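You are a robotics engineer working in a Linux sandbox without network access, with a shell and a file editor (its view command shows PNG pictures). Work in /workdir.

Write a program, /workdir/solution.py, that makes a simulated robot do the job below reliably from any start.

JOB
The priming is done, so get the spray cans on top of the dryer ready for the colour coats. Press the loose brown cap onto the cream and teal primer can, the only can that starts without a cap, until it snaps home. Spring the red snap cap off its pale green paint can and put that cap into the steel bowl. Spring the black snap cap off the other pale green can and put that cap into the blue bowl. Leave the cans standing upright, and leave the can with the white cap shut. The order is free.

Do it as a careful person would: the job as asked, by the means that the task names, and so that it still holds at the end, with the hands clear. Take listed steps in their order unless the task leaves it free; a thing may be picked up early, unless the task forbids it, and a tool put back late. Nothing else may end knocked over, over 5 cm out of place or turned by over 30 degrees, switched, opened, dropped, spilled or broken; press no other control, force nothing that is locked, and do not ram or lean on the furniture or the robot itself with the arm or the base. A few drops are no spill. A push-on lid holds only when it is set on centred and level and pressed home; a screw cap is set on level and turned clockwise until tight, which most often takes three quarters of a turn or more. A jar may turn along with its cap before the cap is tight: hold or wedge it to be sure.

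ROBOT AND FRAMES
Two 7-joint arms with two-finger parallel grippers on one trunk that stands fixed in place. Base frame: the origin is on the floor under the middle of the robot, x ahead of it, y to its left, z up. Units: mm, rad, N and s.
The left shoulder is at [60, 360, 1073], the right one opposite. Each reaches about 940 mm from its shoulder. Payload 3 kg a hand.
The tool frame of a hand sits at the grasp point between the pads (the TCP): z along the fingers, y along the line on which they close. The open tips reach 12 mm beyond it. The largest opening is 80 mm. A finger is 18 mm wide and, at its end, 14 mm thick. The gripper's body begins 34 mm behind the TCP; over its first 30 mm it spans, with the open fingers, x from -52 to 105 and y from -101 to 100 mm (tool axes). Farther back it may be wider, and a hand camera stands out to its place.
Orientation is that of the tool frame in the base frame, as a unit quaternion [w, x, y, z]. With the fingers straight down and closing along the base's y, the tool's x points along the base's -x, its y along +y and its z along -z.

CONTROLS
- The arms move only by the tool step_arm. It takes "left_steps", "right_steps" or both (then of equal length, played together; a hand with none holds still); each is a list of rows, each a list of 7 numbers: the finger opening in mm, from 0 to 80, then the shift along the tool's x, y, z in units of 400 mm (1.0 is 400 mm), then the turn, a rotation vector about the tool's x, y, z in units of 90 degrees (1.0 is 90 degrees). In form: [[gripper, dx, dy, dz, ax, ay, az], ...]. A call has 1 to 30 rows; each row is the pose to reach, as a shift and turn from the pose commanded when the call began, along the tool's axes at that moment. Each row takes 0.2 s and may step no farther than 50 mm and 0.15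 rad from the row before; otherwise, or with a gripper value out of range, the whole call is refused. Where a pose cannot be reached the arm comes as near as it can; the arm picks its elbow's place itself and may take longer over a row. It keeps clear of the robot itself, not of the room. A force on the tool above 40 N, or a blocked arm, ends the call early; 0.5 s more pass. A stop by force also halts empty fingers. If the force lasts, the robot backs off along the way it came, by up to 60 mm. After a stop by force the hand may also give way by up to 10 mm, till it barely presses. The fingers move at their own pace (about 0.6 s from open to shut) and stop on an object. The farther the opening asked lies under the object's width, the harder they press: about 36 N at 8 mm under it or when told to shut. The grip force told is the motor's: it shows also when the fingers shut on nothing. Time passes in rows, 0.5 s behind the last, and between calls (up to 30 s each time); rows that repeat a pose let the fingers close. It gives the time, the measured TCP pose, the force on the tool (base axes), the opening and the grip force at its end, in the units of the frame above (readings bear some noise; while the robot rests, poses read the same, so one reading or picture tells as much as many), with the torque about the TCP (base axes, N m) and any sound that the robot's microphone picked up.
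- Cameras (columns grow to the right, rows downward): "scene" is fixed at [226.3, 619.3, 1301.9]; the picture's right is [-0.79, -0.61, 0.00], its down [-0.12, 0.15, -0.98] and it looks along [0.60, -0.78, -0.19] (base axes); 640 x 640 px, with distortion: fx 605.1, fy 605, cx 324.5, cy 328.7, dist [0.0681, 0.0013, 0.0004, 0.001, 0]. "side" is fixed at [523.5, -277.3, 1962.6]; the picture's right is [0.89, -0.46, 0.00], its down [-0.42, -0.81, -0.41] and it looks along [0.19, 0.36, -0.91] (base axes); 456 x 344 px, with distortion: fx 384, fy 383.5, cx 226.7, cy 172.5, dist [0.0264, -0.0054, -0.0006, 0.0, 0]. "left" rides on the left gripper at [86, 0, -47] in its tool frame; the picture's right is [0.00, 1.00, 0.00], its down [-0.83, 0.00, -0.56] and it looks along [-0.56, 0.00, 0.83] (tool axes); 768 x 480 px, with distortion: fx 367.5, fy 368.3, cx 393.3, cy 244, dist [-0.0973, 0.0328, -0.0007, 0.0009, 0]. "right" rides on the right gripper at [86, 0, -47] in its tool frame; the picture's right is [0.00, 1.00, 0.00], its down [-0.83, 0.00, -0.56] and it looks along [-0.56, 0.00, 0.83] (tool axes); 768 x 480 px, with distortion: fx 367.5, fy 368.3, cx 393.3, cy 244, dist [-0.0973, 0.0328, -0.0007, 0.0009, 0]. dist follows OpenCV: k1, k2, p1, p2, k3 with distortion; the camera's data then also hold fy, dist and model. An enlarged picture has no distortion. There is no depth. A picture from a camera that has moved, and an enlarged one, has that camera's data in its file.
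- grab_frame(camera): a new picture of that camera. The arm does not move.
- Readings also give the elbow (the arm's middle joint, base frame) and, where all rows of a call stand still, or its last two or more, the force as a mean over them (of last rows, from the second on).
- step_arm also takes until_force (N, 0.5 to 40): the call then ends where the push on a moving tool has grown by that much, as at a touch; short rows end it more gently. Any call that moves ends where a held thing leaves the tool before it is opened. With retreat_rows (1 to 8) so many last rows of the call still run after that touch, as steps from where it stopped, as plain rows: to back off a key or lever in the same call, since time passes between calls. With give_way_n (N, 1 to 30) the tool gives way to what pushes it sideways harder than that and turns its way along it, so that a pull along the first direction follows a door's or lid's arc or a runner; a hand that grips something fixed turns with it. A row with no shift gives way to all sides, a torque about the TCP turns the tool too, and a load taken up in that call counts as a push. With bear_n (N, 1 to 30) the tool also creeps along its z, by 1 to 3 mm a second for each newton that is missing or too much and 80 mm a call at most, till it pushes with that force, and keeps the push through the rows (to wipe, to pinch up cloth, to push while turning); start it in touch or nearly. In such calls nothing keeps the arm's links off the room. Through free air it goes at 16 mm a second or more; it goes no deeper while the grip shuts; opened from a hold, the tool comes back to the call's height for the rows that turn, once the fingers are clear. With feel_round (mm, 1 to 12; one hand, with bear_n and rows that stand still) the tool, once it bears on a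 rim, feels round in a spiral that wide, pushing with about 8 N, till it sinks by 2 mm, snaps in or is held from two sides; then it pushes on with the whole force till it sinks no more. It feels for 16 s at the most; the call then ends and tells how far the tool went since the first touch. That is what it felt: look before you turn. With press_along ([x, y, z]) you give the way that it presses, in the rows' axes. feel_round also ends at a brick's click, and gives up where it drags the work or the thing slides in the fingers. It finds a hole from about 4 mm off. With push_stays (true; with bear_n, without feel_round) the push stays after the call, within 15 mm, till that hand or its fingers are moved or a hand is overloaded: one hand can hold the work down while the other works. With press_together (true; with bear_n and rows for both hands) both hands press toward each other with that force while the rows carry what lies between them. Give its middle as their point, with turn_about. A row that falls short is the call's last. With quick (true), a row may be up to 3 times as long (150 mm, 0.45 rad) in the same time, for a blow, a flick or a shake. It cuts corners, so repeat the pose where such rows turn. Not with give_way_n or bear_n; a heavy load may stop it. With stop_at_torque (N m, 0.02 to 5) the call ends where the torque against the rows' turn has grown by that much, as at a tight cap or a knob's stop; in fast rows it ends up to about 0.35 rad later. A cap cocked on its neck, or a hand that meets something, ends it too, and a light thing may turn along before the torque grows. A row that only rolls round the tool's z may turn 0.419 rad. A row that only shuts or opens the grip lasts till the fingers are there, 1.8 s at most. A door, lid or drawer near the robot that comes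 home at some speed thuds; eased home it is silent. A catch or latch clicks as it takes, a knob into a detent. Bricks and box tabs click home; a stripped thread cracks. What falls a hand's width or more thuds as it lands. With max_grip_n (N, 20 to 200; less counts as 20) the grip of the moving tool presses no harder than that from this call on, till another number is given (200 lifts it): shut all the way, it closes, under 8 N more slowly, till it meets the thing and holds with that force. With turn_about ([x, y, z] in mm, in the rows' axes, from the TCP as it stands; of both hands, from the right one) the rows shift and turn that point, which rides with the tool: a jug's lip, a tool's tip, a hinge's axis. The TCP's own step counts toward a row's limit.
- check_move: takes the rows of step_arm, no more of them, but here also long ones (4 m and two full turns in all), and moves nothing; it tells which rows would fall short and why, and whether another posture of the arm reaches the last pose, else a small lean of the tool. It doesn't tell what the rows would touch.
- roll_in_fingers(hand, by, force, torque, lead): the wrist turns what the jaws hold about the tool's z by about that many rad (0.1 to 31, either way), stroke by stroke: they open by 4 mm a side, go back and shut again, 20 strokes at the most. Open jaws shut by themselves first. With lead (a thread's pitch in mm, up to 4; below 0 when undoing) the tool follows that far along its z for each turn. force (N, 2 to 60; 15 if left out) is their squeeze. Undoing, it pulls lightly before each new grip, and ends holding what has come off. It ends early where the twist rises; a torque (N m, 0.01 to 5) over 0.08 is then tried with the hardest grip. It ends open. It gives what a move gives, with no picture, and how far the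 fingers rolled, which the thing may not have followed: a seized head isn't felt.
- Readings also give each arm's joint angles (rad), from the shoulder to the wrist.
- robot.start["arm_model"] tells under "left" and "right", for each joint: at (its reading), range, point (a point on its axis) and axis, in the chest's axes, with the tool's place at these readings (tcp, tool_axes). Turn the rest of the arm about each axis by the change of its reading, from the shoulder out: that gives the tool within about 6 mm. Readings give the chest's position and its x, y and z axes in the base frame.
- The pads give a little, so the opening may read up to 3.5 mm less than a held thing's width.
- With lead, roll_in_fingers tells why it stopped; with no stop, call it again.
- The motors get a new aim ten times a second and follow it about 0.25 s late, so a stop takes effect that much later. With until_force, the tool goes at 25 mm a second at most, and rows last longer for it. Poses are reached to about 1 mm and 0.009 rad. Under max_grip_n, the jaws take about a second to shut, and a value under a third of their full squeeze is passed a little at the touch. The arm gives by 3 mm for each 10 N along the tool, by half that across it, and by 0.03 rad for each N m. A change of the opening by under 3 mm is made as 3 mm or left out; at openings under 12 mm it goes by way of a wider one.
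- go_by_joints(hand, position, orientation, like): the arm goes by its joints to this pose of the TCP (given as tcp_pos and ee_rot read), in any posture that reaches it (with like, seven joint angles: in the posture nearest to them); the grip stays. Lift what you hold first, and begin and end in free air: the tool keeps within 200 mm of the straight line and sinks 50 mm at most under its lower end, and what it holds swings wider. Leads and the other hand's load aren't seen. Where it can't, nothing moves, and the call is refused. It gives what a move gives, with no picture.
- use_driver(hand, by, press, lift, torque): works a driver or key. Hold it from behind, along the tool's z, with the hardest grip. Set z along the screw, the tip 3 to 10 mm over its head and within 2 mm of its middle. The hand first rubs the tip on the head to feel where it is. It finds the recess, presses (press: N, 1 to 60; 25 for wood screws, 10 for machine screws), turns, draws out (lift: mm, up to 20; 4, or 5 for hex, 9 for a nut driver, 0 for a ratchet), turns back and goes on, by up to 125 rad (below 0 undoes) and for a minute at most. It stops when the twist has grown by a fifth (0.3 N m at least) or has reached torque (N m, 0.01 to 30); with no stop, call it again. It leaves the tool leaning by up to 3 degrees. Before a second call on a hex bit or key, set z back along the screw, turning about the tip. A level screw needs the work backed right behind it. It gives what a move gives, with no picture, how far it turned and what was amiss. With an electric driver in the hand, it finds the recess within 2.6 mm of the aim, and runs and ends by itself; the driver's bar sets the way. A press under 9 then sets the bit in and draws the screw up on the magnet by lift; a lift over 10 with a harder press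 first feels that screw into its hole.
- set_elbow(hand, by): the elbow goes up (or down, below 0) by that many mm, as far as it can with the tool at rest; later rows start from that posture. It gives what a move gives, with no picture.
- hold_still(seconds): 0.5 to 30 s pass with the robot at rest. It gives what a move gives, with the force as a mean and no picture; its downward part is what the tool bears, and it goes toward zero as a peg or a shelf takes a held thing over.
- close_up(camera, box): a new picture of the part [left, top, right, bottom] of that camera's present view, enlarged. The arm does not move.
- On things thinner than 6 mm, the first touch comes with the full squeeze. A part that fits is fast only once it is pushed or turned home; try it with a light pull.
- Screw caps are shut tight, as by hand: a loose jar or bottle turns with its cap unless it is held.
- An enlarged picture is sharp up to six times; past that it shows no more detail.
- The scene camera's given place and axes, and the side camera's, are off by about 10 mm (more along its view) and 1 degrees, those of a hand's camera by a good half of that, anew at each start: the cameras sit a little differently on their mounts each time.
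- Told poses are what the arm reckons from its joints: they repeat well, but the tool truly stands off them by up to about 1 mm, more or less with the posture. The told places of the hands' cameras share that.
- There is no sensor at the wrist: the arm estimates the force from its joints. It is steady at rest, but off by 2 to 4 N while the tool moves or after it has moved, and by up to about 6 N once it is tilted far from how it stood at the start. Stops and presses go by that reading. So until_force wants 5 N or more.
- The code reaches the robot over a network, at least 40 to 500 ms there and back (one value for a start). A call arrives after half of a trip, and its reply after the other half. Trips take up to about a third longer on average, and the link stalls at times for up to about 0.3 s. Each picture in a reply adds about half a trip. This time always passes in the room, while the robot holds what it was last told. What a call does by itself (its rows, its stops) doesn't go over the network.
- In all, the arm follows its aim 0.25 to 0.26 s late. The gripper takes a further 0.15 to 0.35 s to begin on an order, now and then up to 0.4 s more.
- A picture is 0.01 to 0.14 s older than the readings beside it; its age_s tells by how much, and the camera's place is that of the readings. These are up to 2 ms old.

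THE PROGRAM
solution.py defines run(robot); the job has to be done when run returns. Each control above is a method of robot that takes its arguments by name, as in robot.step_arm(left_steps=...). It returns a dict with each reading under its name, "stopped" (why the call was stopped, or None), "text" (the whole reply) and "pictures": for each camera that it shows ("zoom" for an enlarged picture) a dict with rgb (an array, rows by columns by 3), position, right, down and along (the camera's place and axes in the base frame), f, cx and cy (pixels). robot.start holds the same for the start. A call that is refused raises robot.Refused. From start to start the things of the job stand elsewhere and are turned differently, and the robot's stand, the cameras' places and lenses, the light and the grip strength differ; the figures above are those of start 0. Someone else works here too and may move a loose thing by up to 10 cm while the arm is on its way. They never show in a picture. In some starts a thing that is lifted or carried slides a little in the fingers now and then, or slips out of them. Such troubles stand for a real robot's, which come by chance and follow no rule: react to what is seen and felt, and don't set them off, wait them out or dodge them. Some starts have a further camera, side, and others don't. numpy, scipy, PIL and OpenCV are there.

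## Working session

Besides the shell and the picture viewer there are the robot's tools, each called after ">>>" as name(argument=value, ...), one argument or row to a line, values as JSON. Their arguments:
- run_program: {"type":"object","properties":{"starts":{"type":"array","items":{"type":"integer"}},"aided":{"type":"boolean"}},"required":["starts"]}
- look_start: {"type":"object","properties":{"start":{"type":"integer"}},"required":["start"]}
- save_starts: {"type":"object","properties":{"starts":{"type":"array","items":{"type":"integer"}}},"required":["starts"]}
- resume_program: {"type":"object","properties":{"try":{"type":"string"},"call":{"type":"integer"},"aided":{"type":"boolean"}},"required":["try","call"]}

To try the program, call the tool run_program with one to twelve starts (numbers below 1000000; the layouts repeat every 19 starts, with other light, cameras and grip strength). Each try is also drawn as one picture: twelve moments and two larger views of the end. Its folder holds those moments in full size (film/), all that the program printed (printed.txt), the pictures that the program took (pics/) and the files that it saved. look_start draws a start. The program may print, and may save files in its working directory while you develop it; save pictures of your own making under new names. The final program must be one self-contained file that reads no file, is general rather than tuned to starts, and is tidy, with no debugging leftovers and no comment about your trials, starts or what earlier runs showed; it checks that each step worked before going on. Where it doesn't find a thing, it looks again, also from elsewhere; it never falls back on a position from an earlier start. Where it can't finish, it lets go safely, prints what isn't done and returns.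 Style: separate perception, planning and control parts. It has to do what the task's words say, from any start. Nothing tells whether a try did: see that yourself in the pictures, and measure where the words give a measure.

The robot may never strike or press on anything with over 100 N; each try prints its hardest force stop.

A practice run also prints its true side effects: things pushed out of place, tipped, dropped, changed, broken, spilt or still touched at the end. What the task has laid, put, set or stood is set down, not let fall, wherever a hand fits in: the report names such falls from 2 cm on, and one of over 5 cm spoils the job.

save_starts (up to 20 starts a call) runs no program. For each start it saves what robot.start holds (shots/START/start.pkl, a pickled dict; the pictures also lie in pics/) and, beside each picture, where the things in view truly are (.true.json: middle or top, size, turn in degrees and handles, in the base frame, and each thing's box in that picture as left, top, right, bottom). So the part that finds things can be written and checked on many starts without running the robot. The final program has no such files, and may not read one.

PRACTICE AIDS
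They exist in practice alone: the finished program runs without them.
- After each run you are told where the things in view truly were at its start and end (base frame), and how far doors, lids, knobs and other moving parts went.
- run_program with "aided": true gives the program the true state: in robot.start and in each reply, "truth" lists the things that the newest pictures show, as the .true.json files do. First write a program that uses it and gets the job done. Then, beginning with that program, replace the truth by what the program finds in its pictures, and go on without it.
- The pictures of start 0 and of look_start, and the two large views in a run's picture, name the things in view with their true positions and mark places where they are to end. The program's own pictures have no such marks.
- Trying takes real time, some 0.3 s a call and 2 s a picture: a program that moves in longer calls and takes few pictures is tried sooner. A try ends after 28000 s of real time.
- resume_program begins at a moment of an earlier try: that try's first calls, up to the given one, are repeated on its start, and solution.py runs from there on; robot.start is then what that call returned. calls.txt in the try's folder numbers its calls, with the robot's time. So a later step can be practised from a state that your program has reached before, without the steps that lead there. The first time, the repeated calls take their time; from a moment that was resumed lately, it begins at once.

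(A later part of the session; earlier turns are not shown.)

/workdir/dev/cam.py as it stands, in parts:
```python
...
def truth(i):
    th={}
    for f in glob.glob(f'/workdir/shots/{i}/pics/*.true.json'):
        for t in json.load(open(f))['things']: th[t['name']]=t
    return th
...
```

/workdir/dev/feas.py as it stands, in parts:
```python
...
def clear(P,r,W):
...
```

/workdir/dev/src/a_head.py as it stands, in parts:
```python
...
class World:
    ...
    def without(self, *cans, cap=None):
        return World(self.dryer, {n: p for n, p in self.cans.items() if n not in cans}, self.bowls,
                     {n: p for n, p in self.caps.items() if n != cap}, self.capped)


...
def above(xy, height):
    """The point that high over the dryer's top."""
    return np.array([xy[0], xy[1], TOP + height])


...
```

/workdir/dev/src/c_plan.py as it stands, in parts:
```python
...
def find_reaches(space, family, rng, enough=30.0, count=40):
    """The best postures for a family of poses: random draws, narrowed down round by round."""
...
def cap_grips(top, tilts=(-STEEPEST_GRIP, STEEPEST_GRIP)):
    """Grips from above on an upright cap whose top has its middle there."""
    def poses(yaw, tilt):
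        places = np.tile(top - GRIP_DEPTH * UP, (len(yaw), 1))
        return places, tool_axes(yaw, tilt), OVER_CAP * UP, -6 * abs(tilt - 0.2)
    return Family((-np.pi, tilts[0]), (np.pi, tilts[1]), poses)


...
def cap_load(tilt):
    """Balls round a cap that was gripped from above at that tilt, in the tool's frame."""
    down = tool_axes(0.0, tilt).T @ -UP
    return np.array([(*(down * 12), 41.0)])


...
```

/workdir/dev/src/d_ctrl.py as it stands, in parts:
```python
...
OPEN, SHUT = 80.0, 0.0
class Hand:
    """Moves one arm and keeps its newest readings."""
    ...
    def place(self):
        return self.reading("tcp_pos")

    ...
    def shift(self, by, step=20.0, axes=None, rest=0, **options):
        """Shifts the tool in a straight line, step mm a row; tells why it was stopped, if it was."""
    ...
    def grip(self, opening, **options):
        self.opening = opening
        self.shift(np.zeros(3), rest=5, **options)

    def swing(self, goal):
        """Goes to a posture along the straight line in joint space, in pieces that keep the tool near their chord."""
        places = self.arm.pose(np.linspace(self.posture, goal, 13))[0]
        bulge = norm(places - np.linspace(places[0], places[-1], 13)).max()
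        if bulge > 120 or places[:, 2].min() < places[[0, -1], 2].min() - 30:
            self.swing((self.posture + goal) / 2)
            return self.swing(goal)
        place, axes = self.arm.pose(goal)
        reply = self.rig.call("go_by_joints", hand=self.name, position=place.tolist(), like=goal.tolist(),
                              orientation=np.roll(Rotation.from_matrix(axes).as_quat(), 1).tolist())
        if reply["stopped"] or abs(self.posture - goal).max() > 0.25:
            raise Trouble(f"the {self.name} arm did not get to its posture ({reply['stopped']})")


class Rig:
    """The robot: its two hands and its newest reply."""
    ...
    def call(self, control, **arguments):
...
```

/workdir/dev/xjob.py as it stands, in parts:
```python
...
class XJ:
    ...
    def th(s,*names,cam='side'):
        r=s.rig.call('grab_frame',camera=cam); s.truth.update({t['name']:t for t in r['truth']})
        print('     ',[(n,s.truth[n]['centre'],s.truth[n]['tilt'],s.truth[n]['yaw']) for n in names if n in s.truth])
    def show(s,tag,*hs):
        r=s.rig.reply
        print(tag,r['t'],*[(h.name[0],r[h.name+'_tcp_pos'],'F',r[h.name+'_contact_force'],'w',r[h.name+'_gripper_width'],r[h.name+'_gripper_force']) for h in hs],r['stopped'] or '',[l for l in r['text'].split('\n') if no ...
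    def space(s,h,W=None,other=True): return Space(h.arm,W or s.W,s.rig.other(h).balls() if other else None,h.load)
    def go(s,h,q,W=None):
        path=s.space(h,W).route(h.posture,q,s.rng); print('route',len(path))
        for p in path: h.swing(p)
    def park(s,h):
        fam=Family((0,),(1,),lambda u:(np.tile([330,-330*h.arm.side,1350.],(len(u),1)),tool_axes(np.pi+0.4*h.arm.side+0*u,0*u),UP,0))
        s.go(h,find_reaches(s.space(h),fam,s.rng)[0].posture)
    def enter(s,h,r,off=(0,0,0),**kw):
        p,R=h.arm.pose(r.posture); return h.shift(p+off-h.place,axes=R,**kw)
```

```bash
cd /workdir; python - <<'E'
import re
s=open('dev/src/d_ctrl.py').read()
s=s.replace("if bulge > 120 or places","if abs(goal - self.posture).max() > 0.7 or bulge > 120 or places")
s=s.replace("> 0.25:\n","> 1.25:\n")
open('dev/src/d_ctrl.py','w').write(s)
E
cat dev/src/a_head.py dev/src/c_plan.py dev/src/d_ctrl.py dev/xjob.py - > solution.py <<'E'
def run(robot):
    x=XJ(robot); W=x.W; L,R=x.L,x.R; rng=x.rng
    x.park(R)
    press=find_reaches(x.space(L,W.without('primer')),cap_grips(above(W.cans['primer'],198),(0.3,0.6)),rng)[0]; t=press.values[1]
    pick=find_reaches(x.space(L,W.without(cap='primer')),cap_grips(above(W.caps['primer'],48),(t,t)),rng)[0]; print(press.values,press.gap,pick.values,pick.gap)
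    x.go(L,pick.entry); x.th('primer can cap',cam='left'); x.enter(L,pick); L.grip(SHUT); x.show('shut',L); x.th('primer can cap',cam='left'); L.shift([0,0,70]); x.show('lift',L); x.th('primer can cap',cam='left')
    W.caps.clear(); L.load=cap_load(t)
    x.go(L,press.entry); x.th('primer can cap','primer can',cam='left'); x.enter(L,press,(0,0,52)); x.show('over',L);  x.th('primer can cap','primer can',cam='left')
    x.enter(L,press,(0,0,15),step=5); x.show('over',L);  x.th('primer can cap','primer can',cam='left')
    for i in range(10):
        L.shift([0,0,-2.5],rest=2); x.show('press',L); x.th('primer can cap','primer can')
    L.grip(OPEN); x.show('open',L); L.shift([0,0,80]); x.th('primer can cap','primer can',cam='left')
E
```

```text
(no output)
```

>>> run_program(
  starts=[0],
  aided=true,
)

```text
start 0: the program ran to its end; ended at 51 s after 41 calls; force stops 0; side effects: none; picture: runs/008_start0/film.png
truly, at the start (base frame, mm): primer can middle [874.0, 192.0, 1007.0], turned -128.0 degrees; red paint can middle [695.0, -215.0, 1023.0], turned 121.0 degrees; red paint can cap middle [695.0, -215.0, 1116.0], turned 121.0 degrees; dog food bowl middle [952.0, -229.0, 935.0], turned 121.0 degrees; black paint can middle [669.0, -1.0, 1007.0], turned -93.0 degrees; black paint can cap middle [669.0, -1.0, 1084.0], turned -93.0 degrees; dog water bowl middle [834.0, 5.0, 938.0], turned 88.0 degrees; primer can cap middle [660.0, 210.0, 934.0], turned 0.0 degrees; fabric rinse bottle cap middle [635.0, 520.0, 1146.0], turned -48.0 degrees; fabric rinse bottle middle [635.0, 520.0, 1069.0], turned -48.0 degrees
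truly, at the end (base frame, mm): primer can middle [874.0, 192.0, 1007.0], turned -128.0 degrees; red paint can middle [695.0, -215.0, 1023.0], turned 121.0 degrees; red paint can cap middle [695.0, -215.0, 1116.0], turned 121.0 degrees; dog food bowl middle [952.0, -229.0, 935.0], turned 121.0 degrees; black paint can middle [669.0, -1.0, 1007.0], turned -93.0 degrees; black paint can cap middle [669.0, -1.0, 1084.0], turned -93.0 degrees; dog water bowl middle [834.0, 5.0, 938.0], turned 88.0 degrees; primer can cap middle [874.0, 192.0, 1086.0], turned -47.0 degrees; seal conditioner can cap middle [990.0, 200.0, 1091.0], turned 0.0 degrees; seal conditioner can middle [990.0, 200.0, 1010.0], turned 0.0 degrees; bleach jug middle [909.0, 379.0, 1090.0], turned -55.0 degrees; softener bottle middle [1035.0, 385.0, 1105.0], turned -60.0 degrees; white pressing cloth middle [786.0, 398.0, 995.0], its own corners [[755.0, 239.0, 937.0], [852.0, 389.0, 970.0], [865.0, 544.0, 971.0], [644.0, 466.0, 971.0]], 51% lying open; stain spray middle [740.0, 520.0, 1083.0], turned -110.0 degrees; fabric rinse bottle cap middle [635.0, 520.0, 1146.0], turned -48.0 degrees; dryer timer middle [1131.0, -63.0, 964.0], turned to 0.0 degrees (shut 0.0, open 150.0)
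truly, parts that move: washer start button slides from 0 (shut) to 4 (open) mm: -0 at the start, -0 to -0 on the way, -0 at the end; stain spray trigger turns from 0 (shut) to 20 (open) degrees: -0 at the start, -0 to -0 on the way, -0 at the end; dryer timer turns from 0 (shut) to 150 (open) degrees: 0 at the start, 0 to 0 on the way, 0 at the end
 'F', [-0.1, -1.9, 0.2], 'w', 62.4, 35.9)  
      [('primer can cap', [874.0, 192.0, 1136.0], 0, -48.0), ('primer can', [874.0, 192.0, 1007.0], 0, -128.0)]
over 24.8 ('l', [874.3, 191.6, 1110.2], 'F', [0.3, -0.8, 2.4], 'w', 62.4, 35.9)  
      [('primer can cap', [874.0, 191.0, 1098.0], 0, -47.0), ('primer can', [874.0, 192.0, 1007.0], 0, -128.0)]
press 26.8 ('l', [874.5, 191.8, 1107.8], 'F', [0.7, -0.8, 2.5], 'w', 62.4, 36.3)  
      [('primer can cap', [874.0, 191.0, 1096.0], 0, -47.0), ('primer can', [874.0, 192.0, 1007.0], 0, -128.0)]
press 28.8 ('l', [874.2, 191.7, 1104.9], 'F', [1.1, -1.9, 2.1], 'w', 62.4, 35.1)  
      [('primer can cap', [874.0, 191.0, 1093.0], 0, -47.0), ('primer can', [874.0, 192.0, 1007.0], 0, -128.0)]
press 30.8 ('l', [874.1, 191.7, 1102.1], 'F', [0.7, -1.4, 1.2], 'w', 62.4, 35.7)  
      [('primer can cap', [874.0, 191.0, 1090.0], 0, -47.0), ('primer can', [874.0, 192.0, 1007.0], 0, -128.0)]
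press 32.7 ('l', [874.2, 191.6, 1099.8], 'F', [0.0, -1.6, 0.8], 'w', 62.4, 35.6)  
      [('primer can cap', [874.0, 191.0, 1088.0], 0, -47.0), ('primer can', [874.0, 192.0, 1007.0], 0, -128.0)]
press 34.7 ('l', [874.3, 192.0, 1097.8], 'F', [-0.3, -1.1, 2.8], 'w', 62.4, 35.4)  
      [('primer can cap', [874.0, 192.0, 1086.0], 0, -47.0), ('primer can', [874.0, 192.0, 1007.0], 0, -128.0)]
press 36.7 ('l', [874.2, 192.0, 1097.7], 'F', [-0.3, -0.8, 6.4], 'w', 62.4, 36.1)  
      [('primer can cap', [874.0, 192.0, 1086.0], 0, -47.0), ('primer can', [874.0, 192.0, 1007.0], 0, -128.0)]
press 38.8 ('l', [874.1, 192.0, 1097.6], 'F', [-0.1, -0.7, 8.9], 'w', 62.4, 36.0)  
      [('primer can cap', [874.0, 192.0, 1086.0], 0, -47.0), ('primer can', [874.0, 192.0, 1007.0], 0, -128.0)]
press 40.8 ('l', [873.9, 192.0, 1097.6], 'F', [0.3, -0.5, 12.6], 'w', 62.4, 36.1)  
      [('primer can cap', [874.0, 192.0, 1086.0], 0, -47.0), ('primer can', [874.0, 192.0, 1007.0], 0, -128.0)]
press 42.8 ('l', [873.8, 192.0, 1097.5], 'F', [0.7, -0.5, 15.3], 'w', 62.4, 36.1)  
      [('primer can cap', [874.0, 192.0, 1085.0], 0, -47.0), ('primer can', [874.0, 192.0, 1007.0], 0, -128.0)]
press 44.7 ('l', [873.7, 191.8, 1097.3], 'F', [0.8, -0.1, 18.9], 'w', 62.4, 36.2)  
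      [('primer can cap', [873.0, 192.0, 1085.0], 1, -47.0), ('primer can', [874.0, 192.0, 1007.0], 0, -128.0)]
open 48.5 ('l', [873.7, 192.0, 1097.8], 'F', [-0.2, -2.1, 0.5], 'w', 80.1, 0.1)  
      [('primer can cap', [874.0, 192.0, 1086.0], 0, -47.0), ('primer can', [874.0, 192.0, 1007.0], 0, -128.0)]
```

```bash
cd /workdir; cat runs/008_start0/calls.txt | cut -c1-150 | tail -30; head -12 runs/008_start0/printed.txt | cut -c1-200
```

```text
12 18.3 s go_by_joints
13 20.3 s go_by_joints
14 20.6 s grab_frame
15 21.9 s step_arm
16 22.2 s grab_frame
17 24.8 s step_arm
18 25.2 s grab_frame
19 26.8 s step_arm
20 27.1 s grab_frame
21 28.8 s step_arm
22 29.1 s grab_frame
23 30.8 s step_arm
24 31.1 s grab_frame
25 32.7 s step_arm
26 33.1 s grab_frame
27 34.7 s step_arm
28 35.0 s grab_frame
29 36.7 s step_arm
30 37.1 s grab_frame
31 38.8 s step_arm
32 39.1 s grab_frame
33 40.8 s step_arm
34 41.1 s grab_frame
35 42.8 s step_arm
36 43.1 s grab_frame
37 44.7 s step_arm
38 45.0 s grab_frame
39 48.5 s step_arm
40 50.2 s step_arm
41 50.5 s grab_frame
route 1
[ 0.53  0.58 -2.17] 30.459075927734375 [ 1.37  0.58 -1.02] 22.49273681640625
route 1
      [('primer can cap', [660.0, 210.0, 934.0], 0, 0.0)]
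shut 13.6 ('l', [659.7, 210.3, 945.9], 'F', [-0.5, -1.4, 2.1], 'w', 62.6, 35.9)  
      [('primer can cap', [660.0, 210.0, 934.0], 0, 0.0)]
lift 15.7 ('l', [659.7, 210.6, 1016.8], 'F', [0.3, -0.8, 0.6], 'w', 62.4, 35.9)  
      [('primer can cap', [660.0, 210.0, 1005.0], 0, 0.0)]
route 2
      [('primer can cap', [874.0, 192.0, 1154.0], 0, -47.0), ('primer can', [874.0, 192.0, 1007.0], 0, -128.0)]
over 21.9 ('l', [873.6, 191.8, 1149.6], 'F', [-0.1, -1.9, 0.2], 'w', 62.4, 35.9)  
      [('primer can cap', [874.0, 192.0, 1136.0], 0, -48.0), ('primer can', [874.0, 192.0, 1007.0], 0, -128.0)]
```

View /workdir/runs/008_start0/film.png

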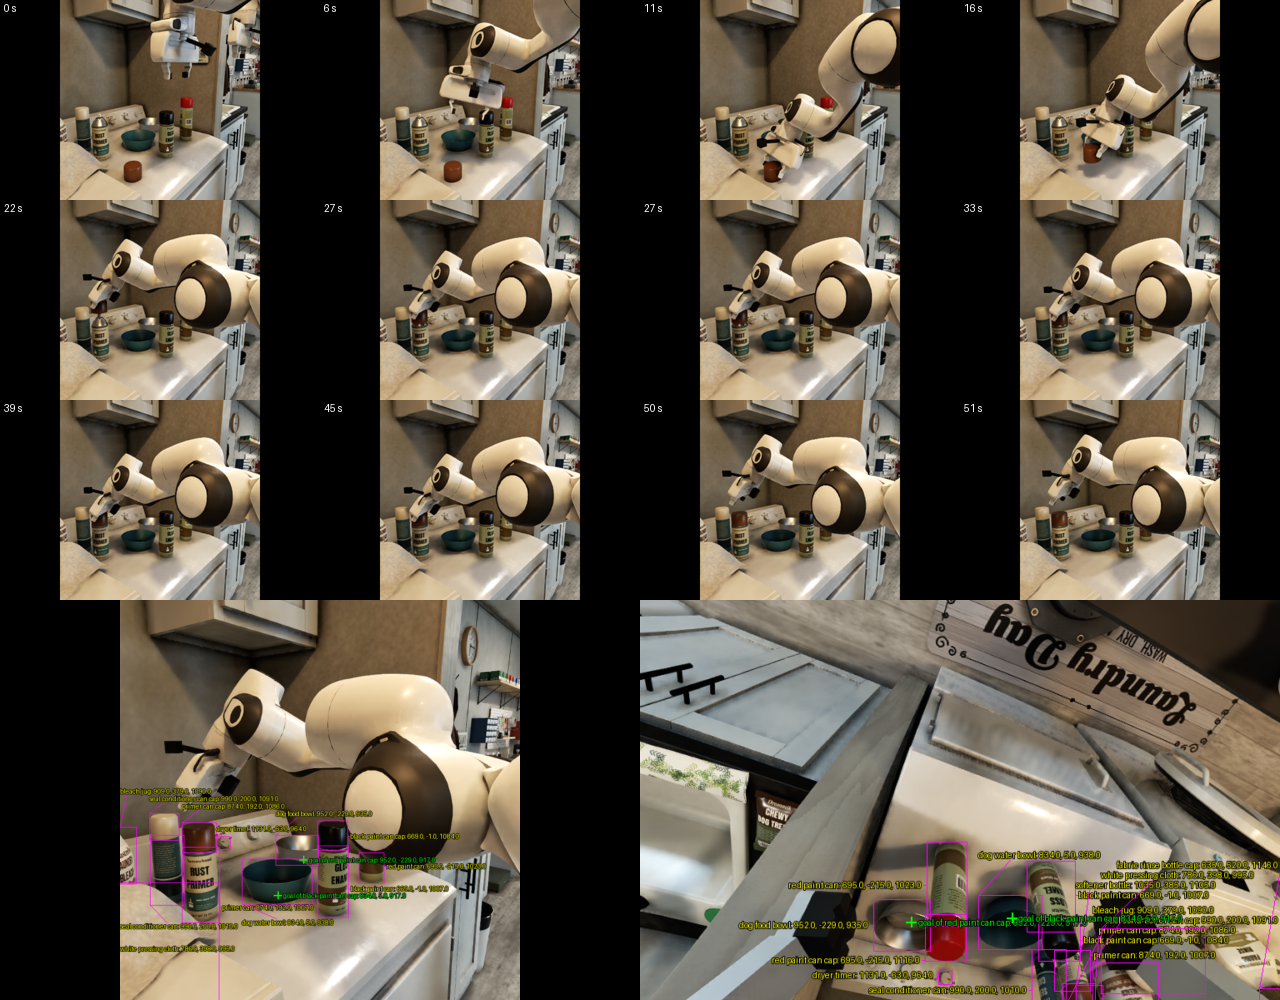

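```bash
cd /workdir; cat > dev/xmini.py <<'E'
np.set_printoptions(precision=2,suppress=True,linewidth=200)
class X:
    def __init__(s,robot):
        robot.start.setdefault('arm_model',None)
        s.robot=robot; s.rig=Rig.__new__(Rig); s.rig.robot=robot; s.rig.reply=robot.start
        s.L=Hand.__new__(Hand); s.L.rig=s.rig; s.L.name='left'; s.L.opening=0.0
        s.R=Hand.__new__(Hand); s.R.rig=s.rig; s.R.name='right'; s.R.opening=80.0; s.truth={}
    def th(s,*names,cam='side'):
        r=s.rig.call('grab_frame',camera=cam); s.truth.update({t['name']:t for t in r['truth']})
        print('     ',[(s.truth[n]['centre'],s.truth[n]['tilt']) for n in names if n in s.truth])
    def show(s,tag,*hs):
        r=s.rig.reply
        print(tag,r['t'],*[(h.name[0],r[h.name+'_tcp_pos'],'F',r[h.name+'_contact_force'],'w',r[h.name+'_gripper_width']) for h in hs],r['stopped'] or '',[l for l in r['text'].split('\n') if not l.startswith(('left','right','chest','t:'))] or '')
E
cat dev/src/a_head.py dev/src/c_plan.py dev/src/d_ctrl.py dev/xmini.py - > solution.py <<'E'
def run(robot):
    print(list(robot.start))
    x=X(robot); L=x.L
    for i in range(8):
        st=L.shift([0,0,-2],rest=2); x.show('press',L); x.th('primer can cap','primer can')
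        if st or 'heard' in x.rig.reply['text']: break
    L.shift([0,0,10]); x.show('up',L);x.th('primer can cap','primer can')
    L.grip(OPEN); x.show('open',L); L.shift([0,0,80]); x.th('primer can cap','primer can',cam='left')
E
```

```text
(no output)
```

>>> resume_program(
  try="runs/008_start0",
  call=37,
  aided=true,
)

```text
start 0: the program ran to its end; ended at 53 s after 7 calls; force stops 0; side effects: none; picture: runs/009_start0/film.png
truly, at the start (base frame, mm): primer can middle [874.0, 192.0, 1007.0], turned -128.0 degrees; red paint can middle [695.0, -215.0, 1023.0], turned 121.0 degrees; red paint can cap middle [695.0, -215.0, 1116.0], turned 121.0 degrees; dog food bowl middle [952.0, -229.0, 935.0], turned 121.0 degrees; black paint can middle [669.0, -1.0, 1007.0], turned -93.0 degrees; black paint can cap middle [669.0, -1.0, 1084.0], turned -93.0 degrees; dog water bowl middle [834.0, 5.0, 938.0], turned 88.0 degrees; primer can cap middle [660.0, 210.0, 934.0], turned 0.0 degrees; fabric rinse bottle cap middle [635.0, 520.0, 1146.0], turned -48.0 degrees; fabric rinse bottle middle [635.0, 520.0, 1069.0], turned -48.0 degrees
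truly, at the end (base frame, mm): primer can middle [874.0, 192.0, 1007.0], turned -128.0 degrees; red paint can middle [695.0, -215.0, 1023.0], turned 121.0 degrees; red paint can cap middle [695.0, -215.0, 1116.0], turned 121.0 degrees; dog food bowl middle [952.0, -229.0, 935.0], turned 121.0 degrees; black paint can middle [669.0, -1.0, 1007.0], turned -93.0 degrees; black paint can cap middle [669.0, -1.0, 1084.0], turned -93.0 degrees; dog water bowl middle [834.0, 5.0, 938.0], turned 88.0 degrees; primer can cap middle [874.0, 192.0, 1084.0], turned -47.0 degrees; seal conditioner can cap middle [990.0, 200.0, 1091.0], turned 0.0 degrees; seal conditioner can middle [990.0, 200.0, 1010.0], turned 0.0 degrees; bleach jug middle [909.0, 379.0, 1090.0], turned -55.0 degrees; softener bottle middle [1035.0, 385.0, 1105.0], turned -60.0 degrees; white pressing cloth middle [786.0, 398.0, 995.0], its own corners [[755.0, 239.0, 937.0], [852.0, 389.0, 970.0], [865.0, 544.0, 971.0], [644.0, 466.0, 971.0]], 51% lying open; stain spray middle [740.0, 520.0, 1083.0], turned -110.0 degrees; fabric rinse bottle cap middle [635.0, 520.0, 1146.0], turned -48.0 degrees; dryer timer middle [1131.0, -63.0, 964.0], turned to 0.0 degrees (shut 0.0, open 150.0)
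truly, parts that move: washer start button slides from 0 (shut) to 4 (open) mm: -0 at the start, -0 to -0 on the way, -0 at the end; stain spray trigger turns from 0 (shut) to 20 (open) degrees: -0 at the start, -0 to -0 on the way, -0 at the end; washer power button slides from 0 (shut) to 4 (open) mm: -0 at the start, -0 to -0 on the way, -0 at the end; dryer timer turns from 0 (shut) to 150 (open) degrees: 0 at the start, 0 to 0 on the way, 0 at the end
['stopped', 'text', 't', 'left_tcp_pos', 'left_ee_rot', 'left_contact_force', 'left_mean force', 'left_wrist_torque', 'left_gripper_width', 'left_gripper_force', 'left_joint angles', 'left_elbow', 'right_tcp_pos', 'right_ee_rot', 'right_contact_force', 'right_mean force', 'right_wrist_torque', 'right_gripper_width', 'right_gripper_force', 'right_joint angles', 'right_elbow', "left joints allow a turn about the tool's z of", 'chest position', 'chest axes', 'truth', 'pictures', 'arm_model']
press 46.1 ('l', [873.9, 192.2, 1096.4], 'F', [4.1, -0.9, 18.8], 'w', 62.4)  ['heard: snap']
      [([874.0, 192.0, 1085.0], 0), ([874.0, 192.0, 1007.0], 0)]
up 47.7 ('l', [874.4, 192.2, 1096.3], 'F', [1.7, -1.1, 5.6], 'w', 62.4)  
      [([874.0, 192.0, 1084.0], 0), ([874.0, 192.0, 1007.0], 0)]
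open 51.1 ('l', [874.3, 192.2, 1096.2], 'F', [1.1, -1.7, 0.2], 'w', 80.1)  
      [([874.0, 192.0, 1084.0], 0), ([874.0, 192.0, 1007.0], 0)]
```

```bash
cd /workdir; cat dev/src/a_head.py dev/src/c_plan.py dev/src/d_ctrl.py dev/xmini.py - > solution.py <<'E'
def run(robot):
    x=X(robot); L=x.L
    x.th('primer can cap','primer can')
    for off in ((3,0),(0,-3),(-5,0),(0,6),(8,0),(-10,0),(0,-12)):
        can=np.array(x.truth['primer can']['centre']); cap=np.array(x.truth['primer can cap']['centre'])
        print('off',off)
        L.shift([*(can[:2]+off-cap[:2]),1130-cap[2]],rest=2); x.th('primer can cap','primer can')
        L.shift([0,0,-58],step=3,until_force=9); x.show(' down',L); x.th('primer can cap','primer can')
        L.shift([0,0,1150-L.place[2]],step=8,rest=2); x.th('primer can cap','primer can')
E
```

```text
(no output)
```

>>> resume_program(
  try="runs/008_start0",
  call=15,
  aided=true,
)

```text
start 0: the program ran to its end; ended at 95 s after 43 calls; force stops 0; side effects: primer can/cap is still touched; picture: runs/010_start0/film.png
truly, at the start (base frame, mm): primer can middle [874.0, 192.0, 1007.0], turned -128.0 degrees; red paint can middle [695.0, -215.0, 1023.0], turned 121.0 degrees; red paint can cap middle [695.0, -215.0, 1116.0], turned 121.0 degrees; dog food bowl middle [952.0, -229.0, 935.0], turned 121.0 degrees; black paint can middle [669.0, -1.0, 1007.0], turned -93.0 degrees; black paint can cap middle [669.0, -1.0, 1084.0], turned -93.0 degrees; dog water bowl middle [834.0, 5.0, 938.0], turned 88.0 degrees; primer can cap middle [660.0, 210.0, 934.0], turned 0.0 degrees; fabric rinse bottle cap middle [635.0, 520.0, 1146.0], turned -48.0 degrees; fabric rinse bottle middle [635.0, 520.0, 1069.0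], turned -48.0 degrees
truly, at the end (base frame, mm): primer can middle [869.0, 189.0, 1007.0], turned -126.0 degrees; red paint can middle [695.0, -215.0, 1023.0], turned 121.0 degrees; red paint can cap middle [695.0, -215.0, 1116.0], turned 121.0 degrees; dog food bowl middle [952.0, -229.0, 935.0], turned 121.0 degrees; black paint can middle [669.0, -1.0, 1007.0], turned -93.0 degrees; black paint can cap middle [669.0, -1.0, 1084.0], turned -93.0 degrees; dog water bowl middle [834.0, 5.0, 938.0], turned 88.0 degrees; primer can cap middle [869.0, 178.0, 1138.0], turned -46.0 degrees; seal conditioner can cap middle [990.0, 200.0, 1091.0], turned 0.0 degrees; seal conditioner can middle [990.0, 200.0, 1010.0], turned 0.0 degrees; bleach jug middle [909.0, 379.0, 1090.0], turned -55.0 degrees; softener bottle middle [1035.0, 385.0, 1105.0], turned -60.0 degrees; white pressing cloth middle [786.0, 398.0, 995.0], its own corners [[755.0, 239.0, 937.0], [852.0, 389.0, 970.0], [865.0, 544.0, 971.0], [644.0, 466.0, 971.0]], 51% lying open; stain spray middle [740.0, 520.0, 1083.0], turned -110.0 degrees; stain spray trigger middle [751.0, 550.0, 1150.0], turned to -0.0 degrees (shut 0.0, open 20.0); dryer timer middle [1131.0, -63.0, 964.0], turned to 0.0 degrees (shut 0.0, open 150.0)
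truly, parts that move: washer start button slides from 0 (shut) to 4 (open) mm: -0 at the start, -0 to -0 on the way, -0 at the end; stain spray trigger turns from 0 (shut) to 20 (open) degrees: -0 at the start, -0 to -0 on the way, -0 at the end; washer power button slides from 0 (shut) to 4 (open) mm: -0 at the start, -0 to -0 on the way, -0 at the end; dryer timer turns from 0 (shut) to 150 (open) degrees: 0 at the start, 0 to 0 on the way, 0 at the end
([870.0, 190.0, 1138.0], 1), ([871.0, 193.0, 1007.0], 0)]
off (0, 6)
      [([871.0, 199.0, 1130.0], 1), ([871.0, 193.0, 1007.0], 0)]
 down 59.8 ('l', [870.9, 198.6, 1098.3], 'F', [0.2, -3.8, 3.4], 'w', 62.2) stopped in row 19 (left hand): the force on the tool changed by as much as was asked; the commanded pose now lies on the row's line, as far along as the tool got ["stopped in row 19 (left hand): the force on the tool changed by as much as was asked; the commanded pose now lies on the row's line, as far along as the tool got"]
      [([871.0, 198.0, 1086.0], 1), ([871.0, 195.0, 1008.0], 1)]
      [([871.0, 199.0, 1137.0], 0), ([871.0, 193.0, 1007.0], 0)]
off (8, 0)
      [([879.0, 193.0, 1130.0], 0), ([871.0, 193.0, 1007.0], 0)]
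 down 70.2 ('l', [879.1, 193.1, 1098.7], 'F', [-0.9, -0.8, 2.0], 'w', 62.1) stopped in row 19 (left hand): the force on the tool changed by as much as was asked; the commanded pose now lies on the row's line, as far along as the tool got ["stopped in row 19 (left hand): the force on the tool changed by as much as was asked; the commanded pose now lies on the row's line, as far along as the tool got"]
      [([878.0, 193.0, 1087.0], 2), ([876.0, 192.0, 1008.0], 1)]
      [([879.0, 193.0, 1137.0], 2), ([875.0, 192.0, 1007.0], 1)]
off (-10, 0)
      [([865.0, 192.0, 1131.0], 2), ([875.0, 192.0, 1007.0], 1)]
 down 80.6 ('l', [866.2, 192.0, 1099.3], 'F', [1.6, -1.6, 2.4], 'w', 62.1) stopped in row 18 (left hand): the force on the tool changed by as much as was asked; the commanded pose now lies on the row's line, as far along as the tool got ["stopped in row 18 (left hand): the force on the tool changed by as much as was asked; the commanded pose now lies on the row's line, as far along as the tool got"]
      [([866.0, 191.0, 1087.0], 2), ([867.0, 190.0, 1008.0], 2)]
      [([865.0, 192.0, 1137.0], 2), ([868.0, 190.0, 1007.0], 1)]
off (0, -12)
      [([868.0, 178.0, 1130.0], 2), ([868.0, 190.0, 1007.0], 1)]
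 down 90.9 ('l', [869.5, 179.3, 1099.5], 'F', [-0.2, -0.4, 2.7], 'w', 62.1) stopped in row 18 (left hand): the force on the tool changed by as much as was asked; the commanded pose now lies on the row's line, as far along as the tool got ["stopped in row 18 (left hand): the force on the tool changed by as much as was asked; the commanded pose now lies on the row's line, as far along as the tool got"]
      [([869.0, 179.0, 1088.0], 1), ([868.0, 184.0, 1008.0], 3)]
      [([869.0, 178.0, 1138.0], 1), ([869.0, 189.0, 1007.0], 0)]
```

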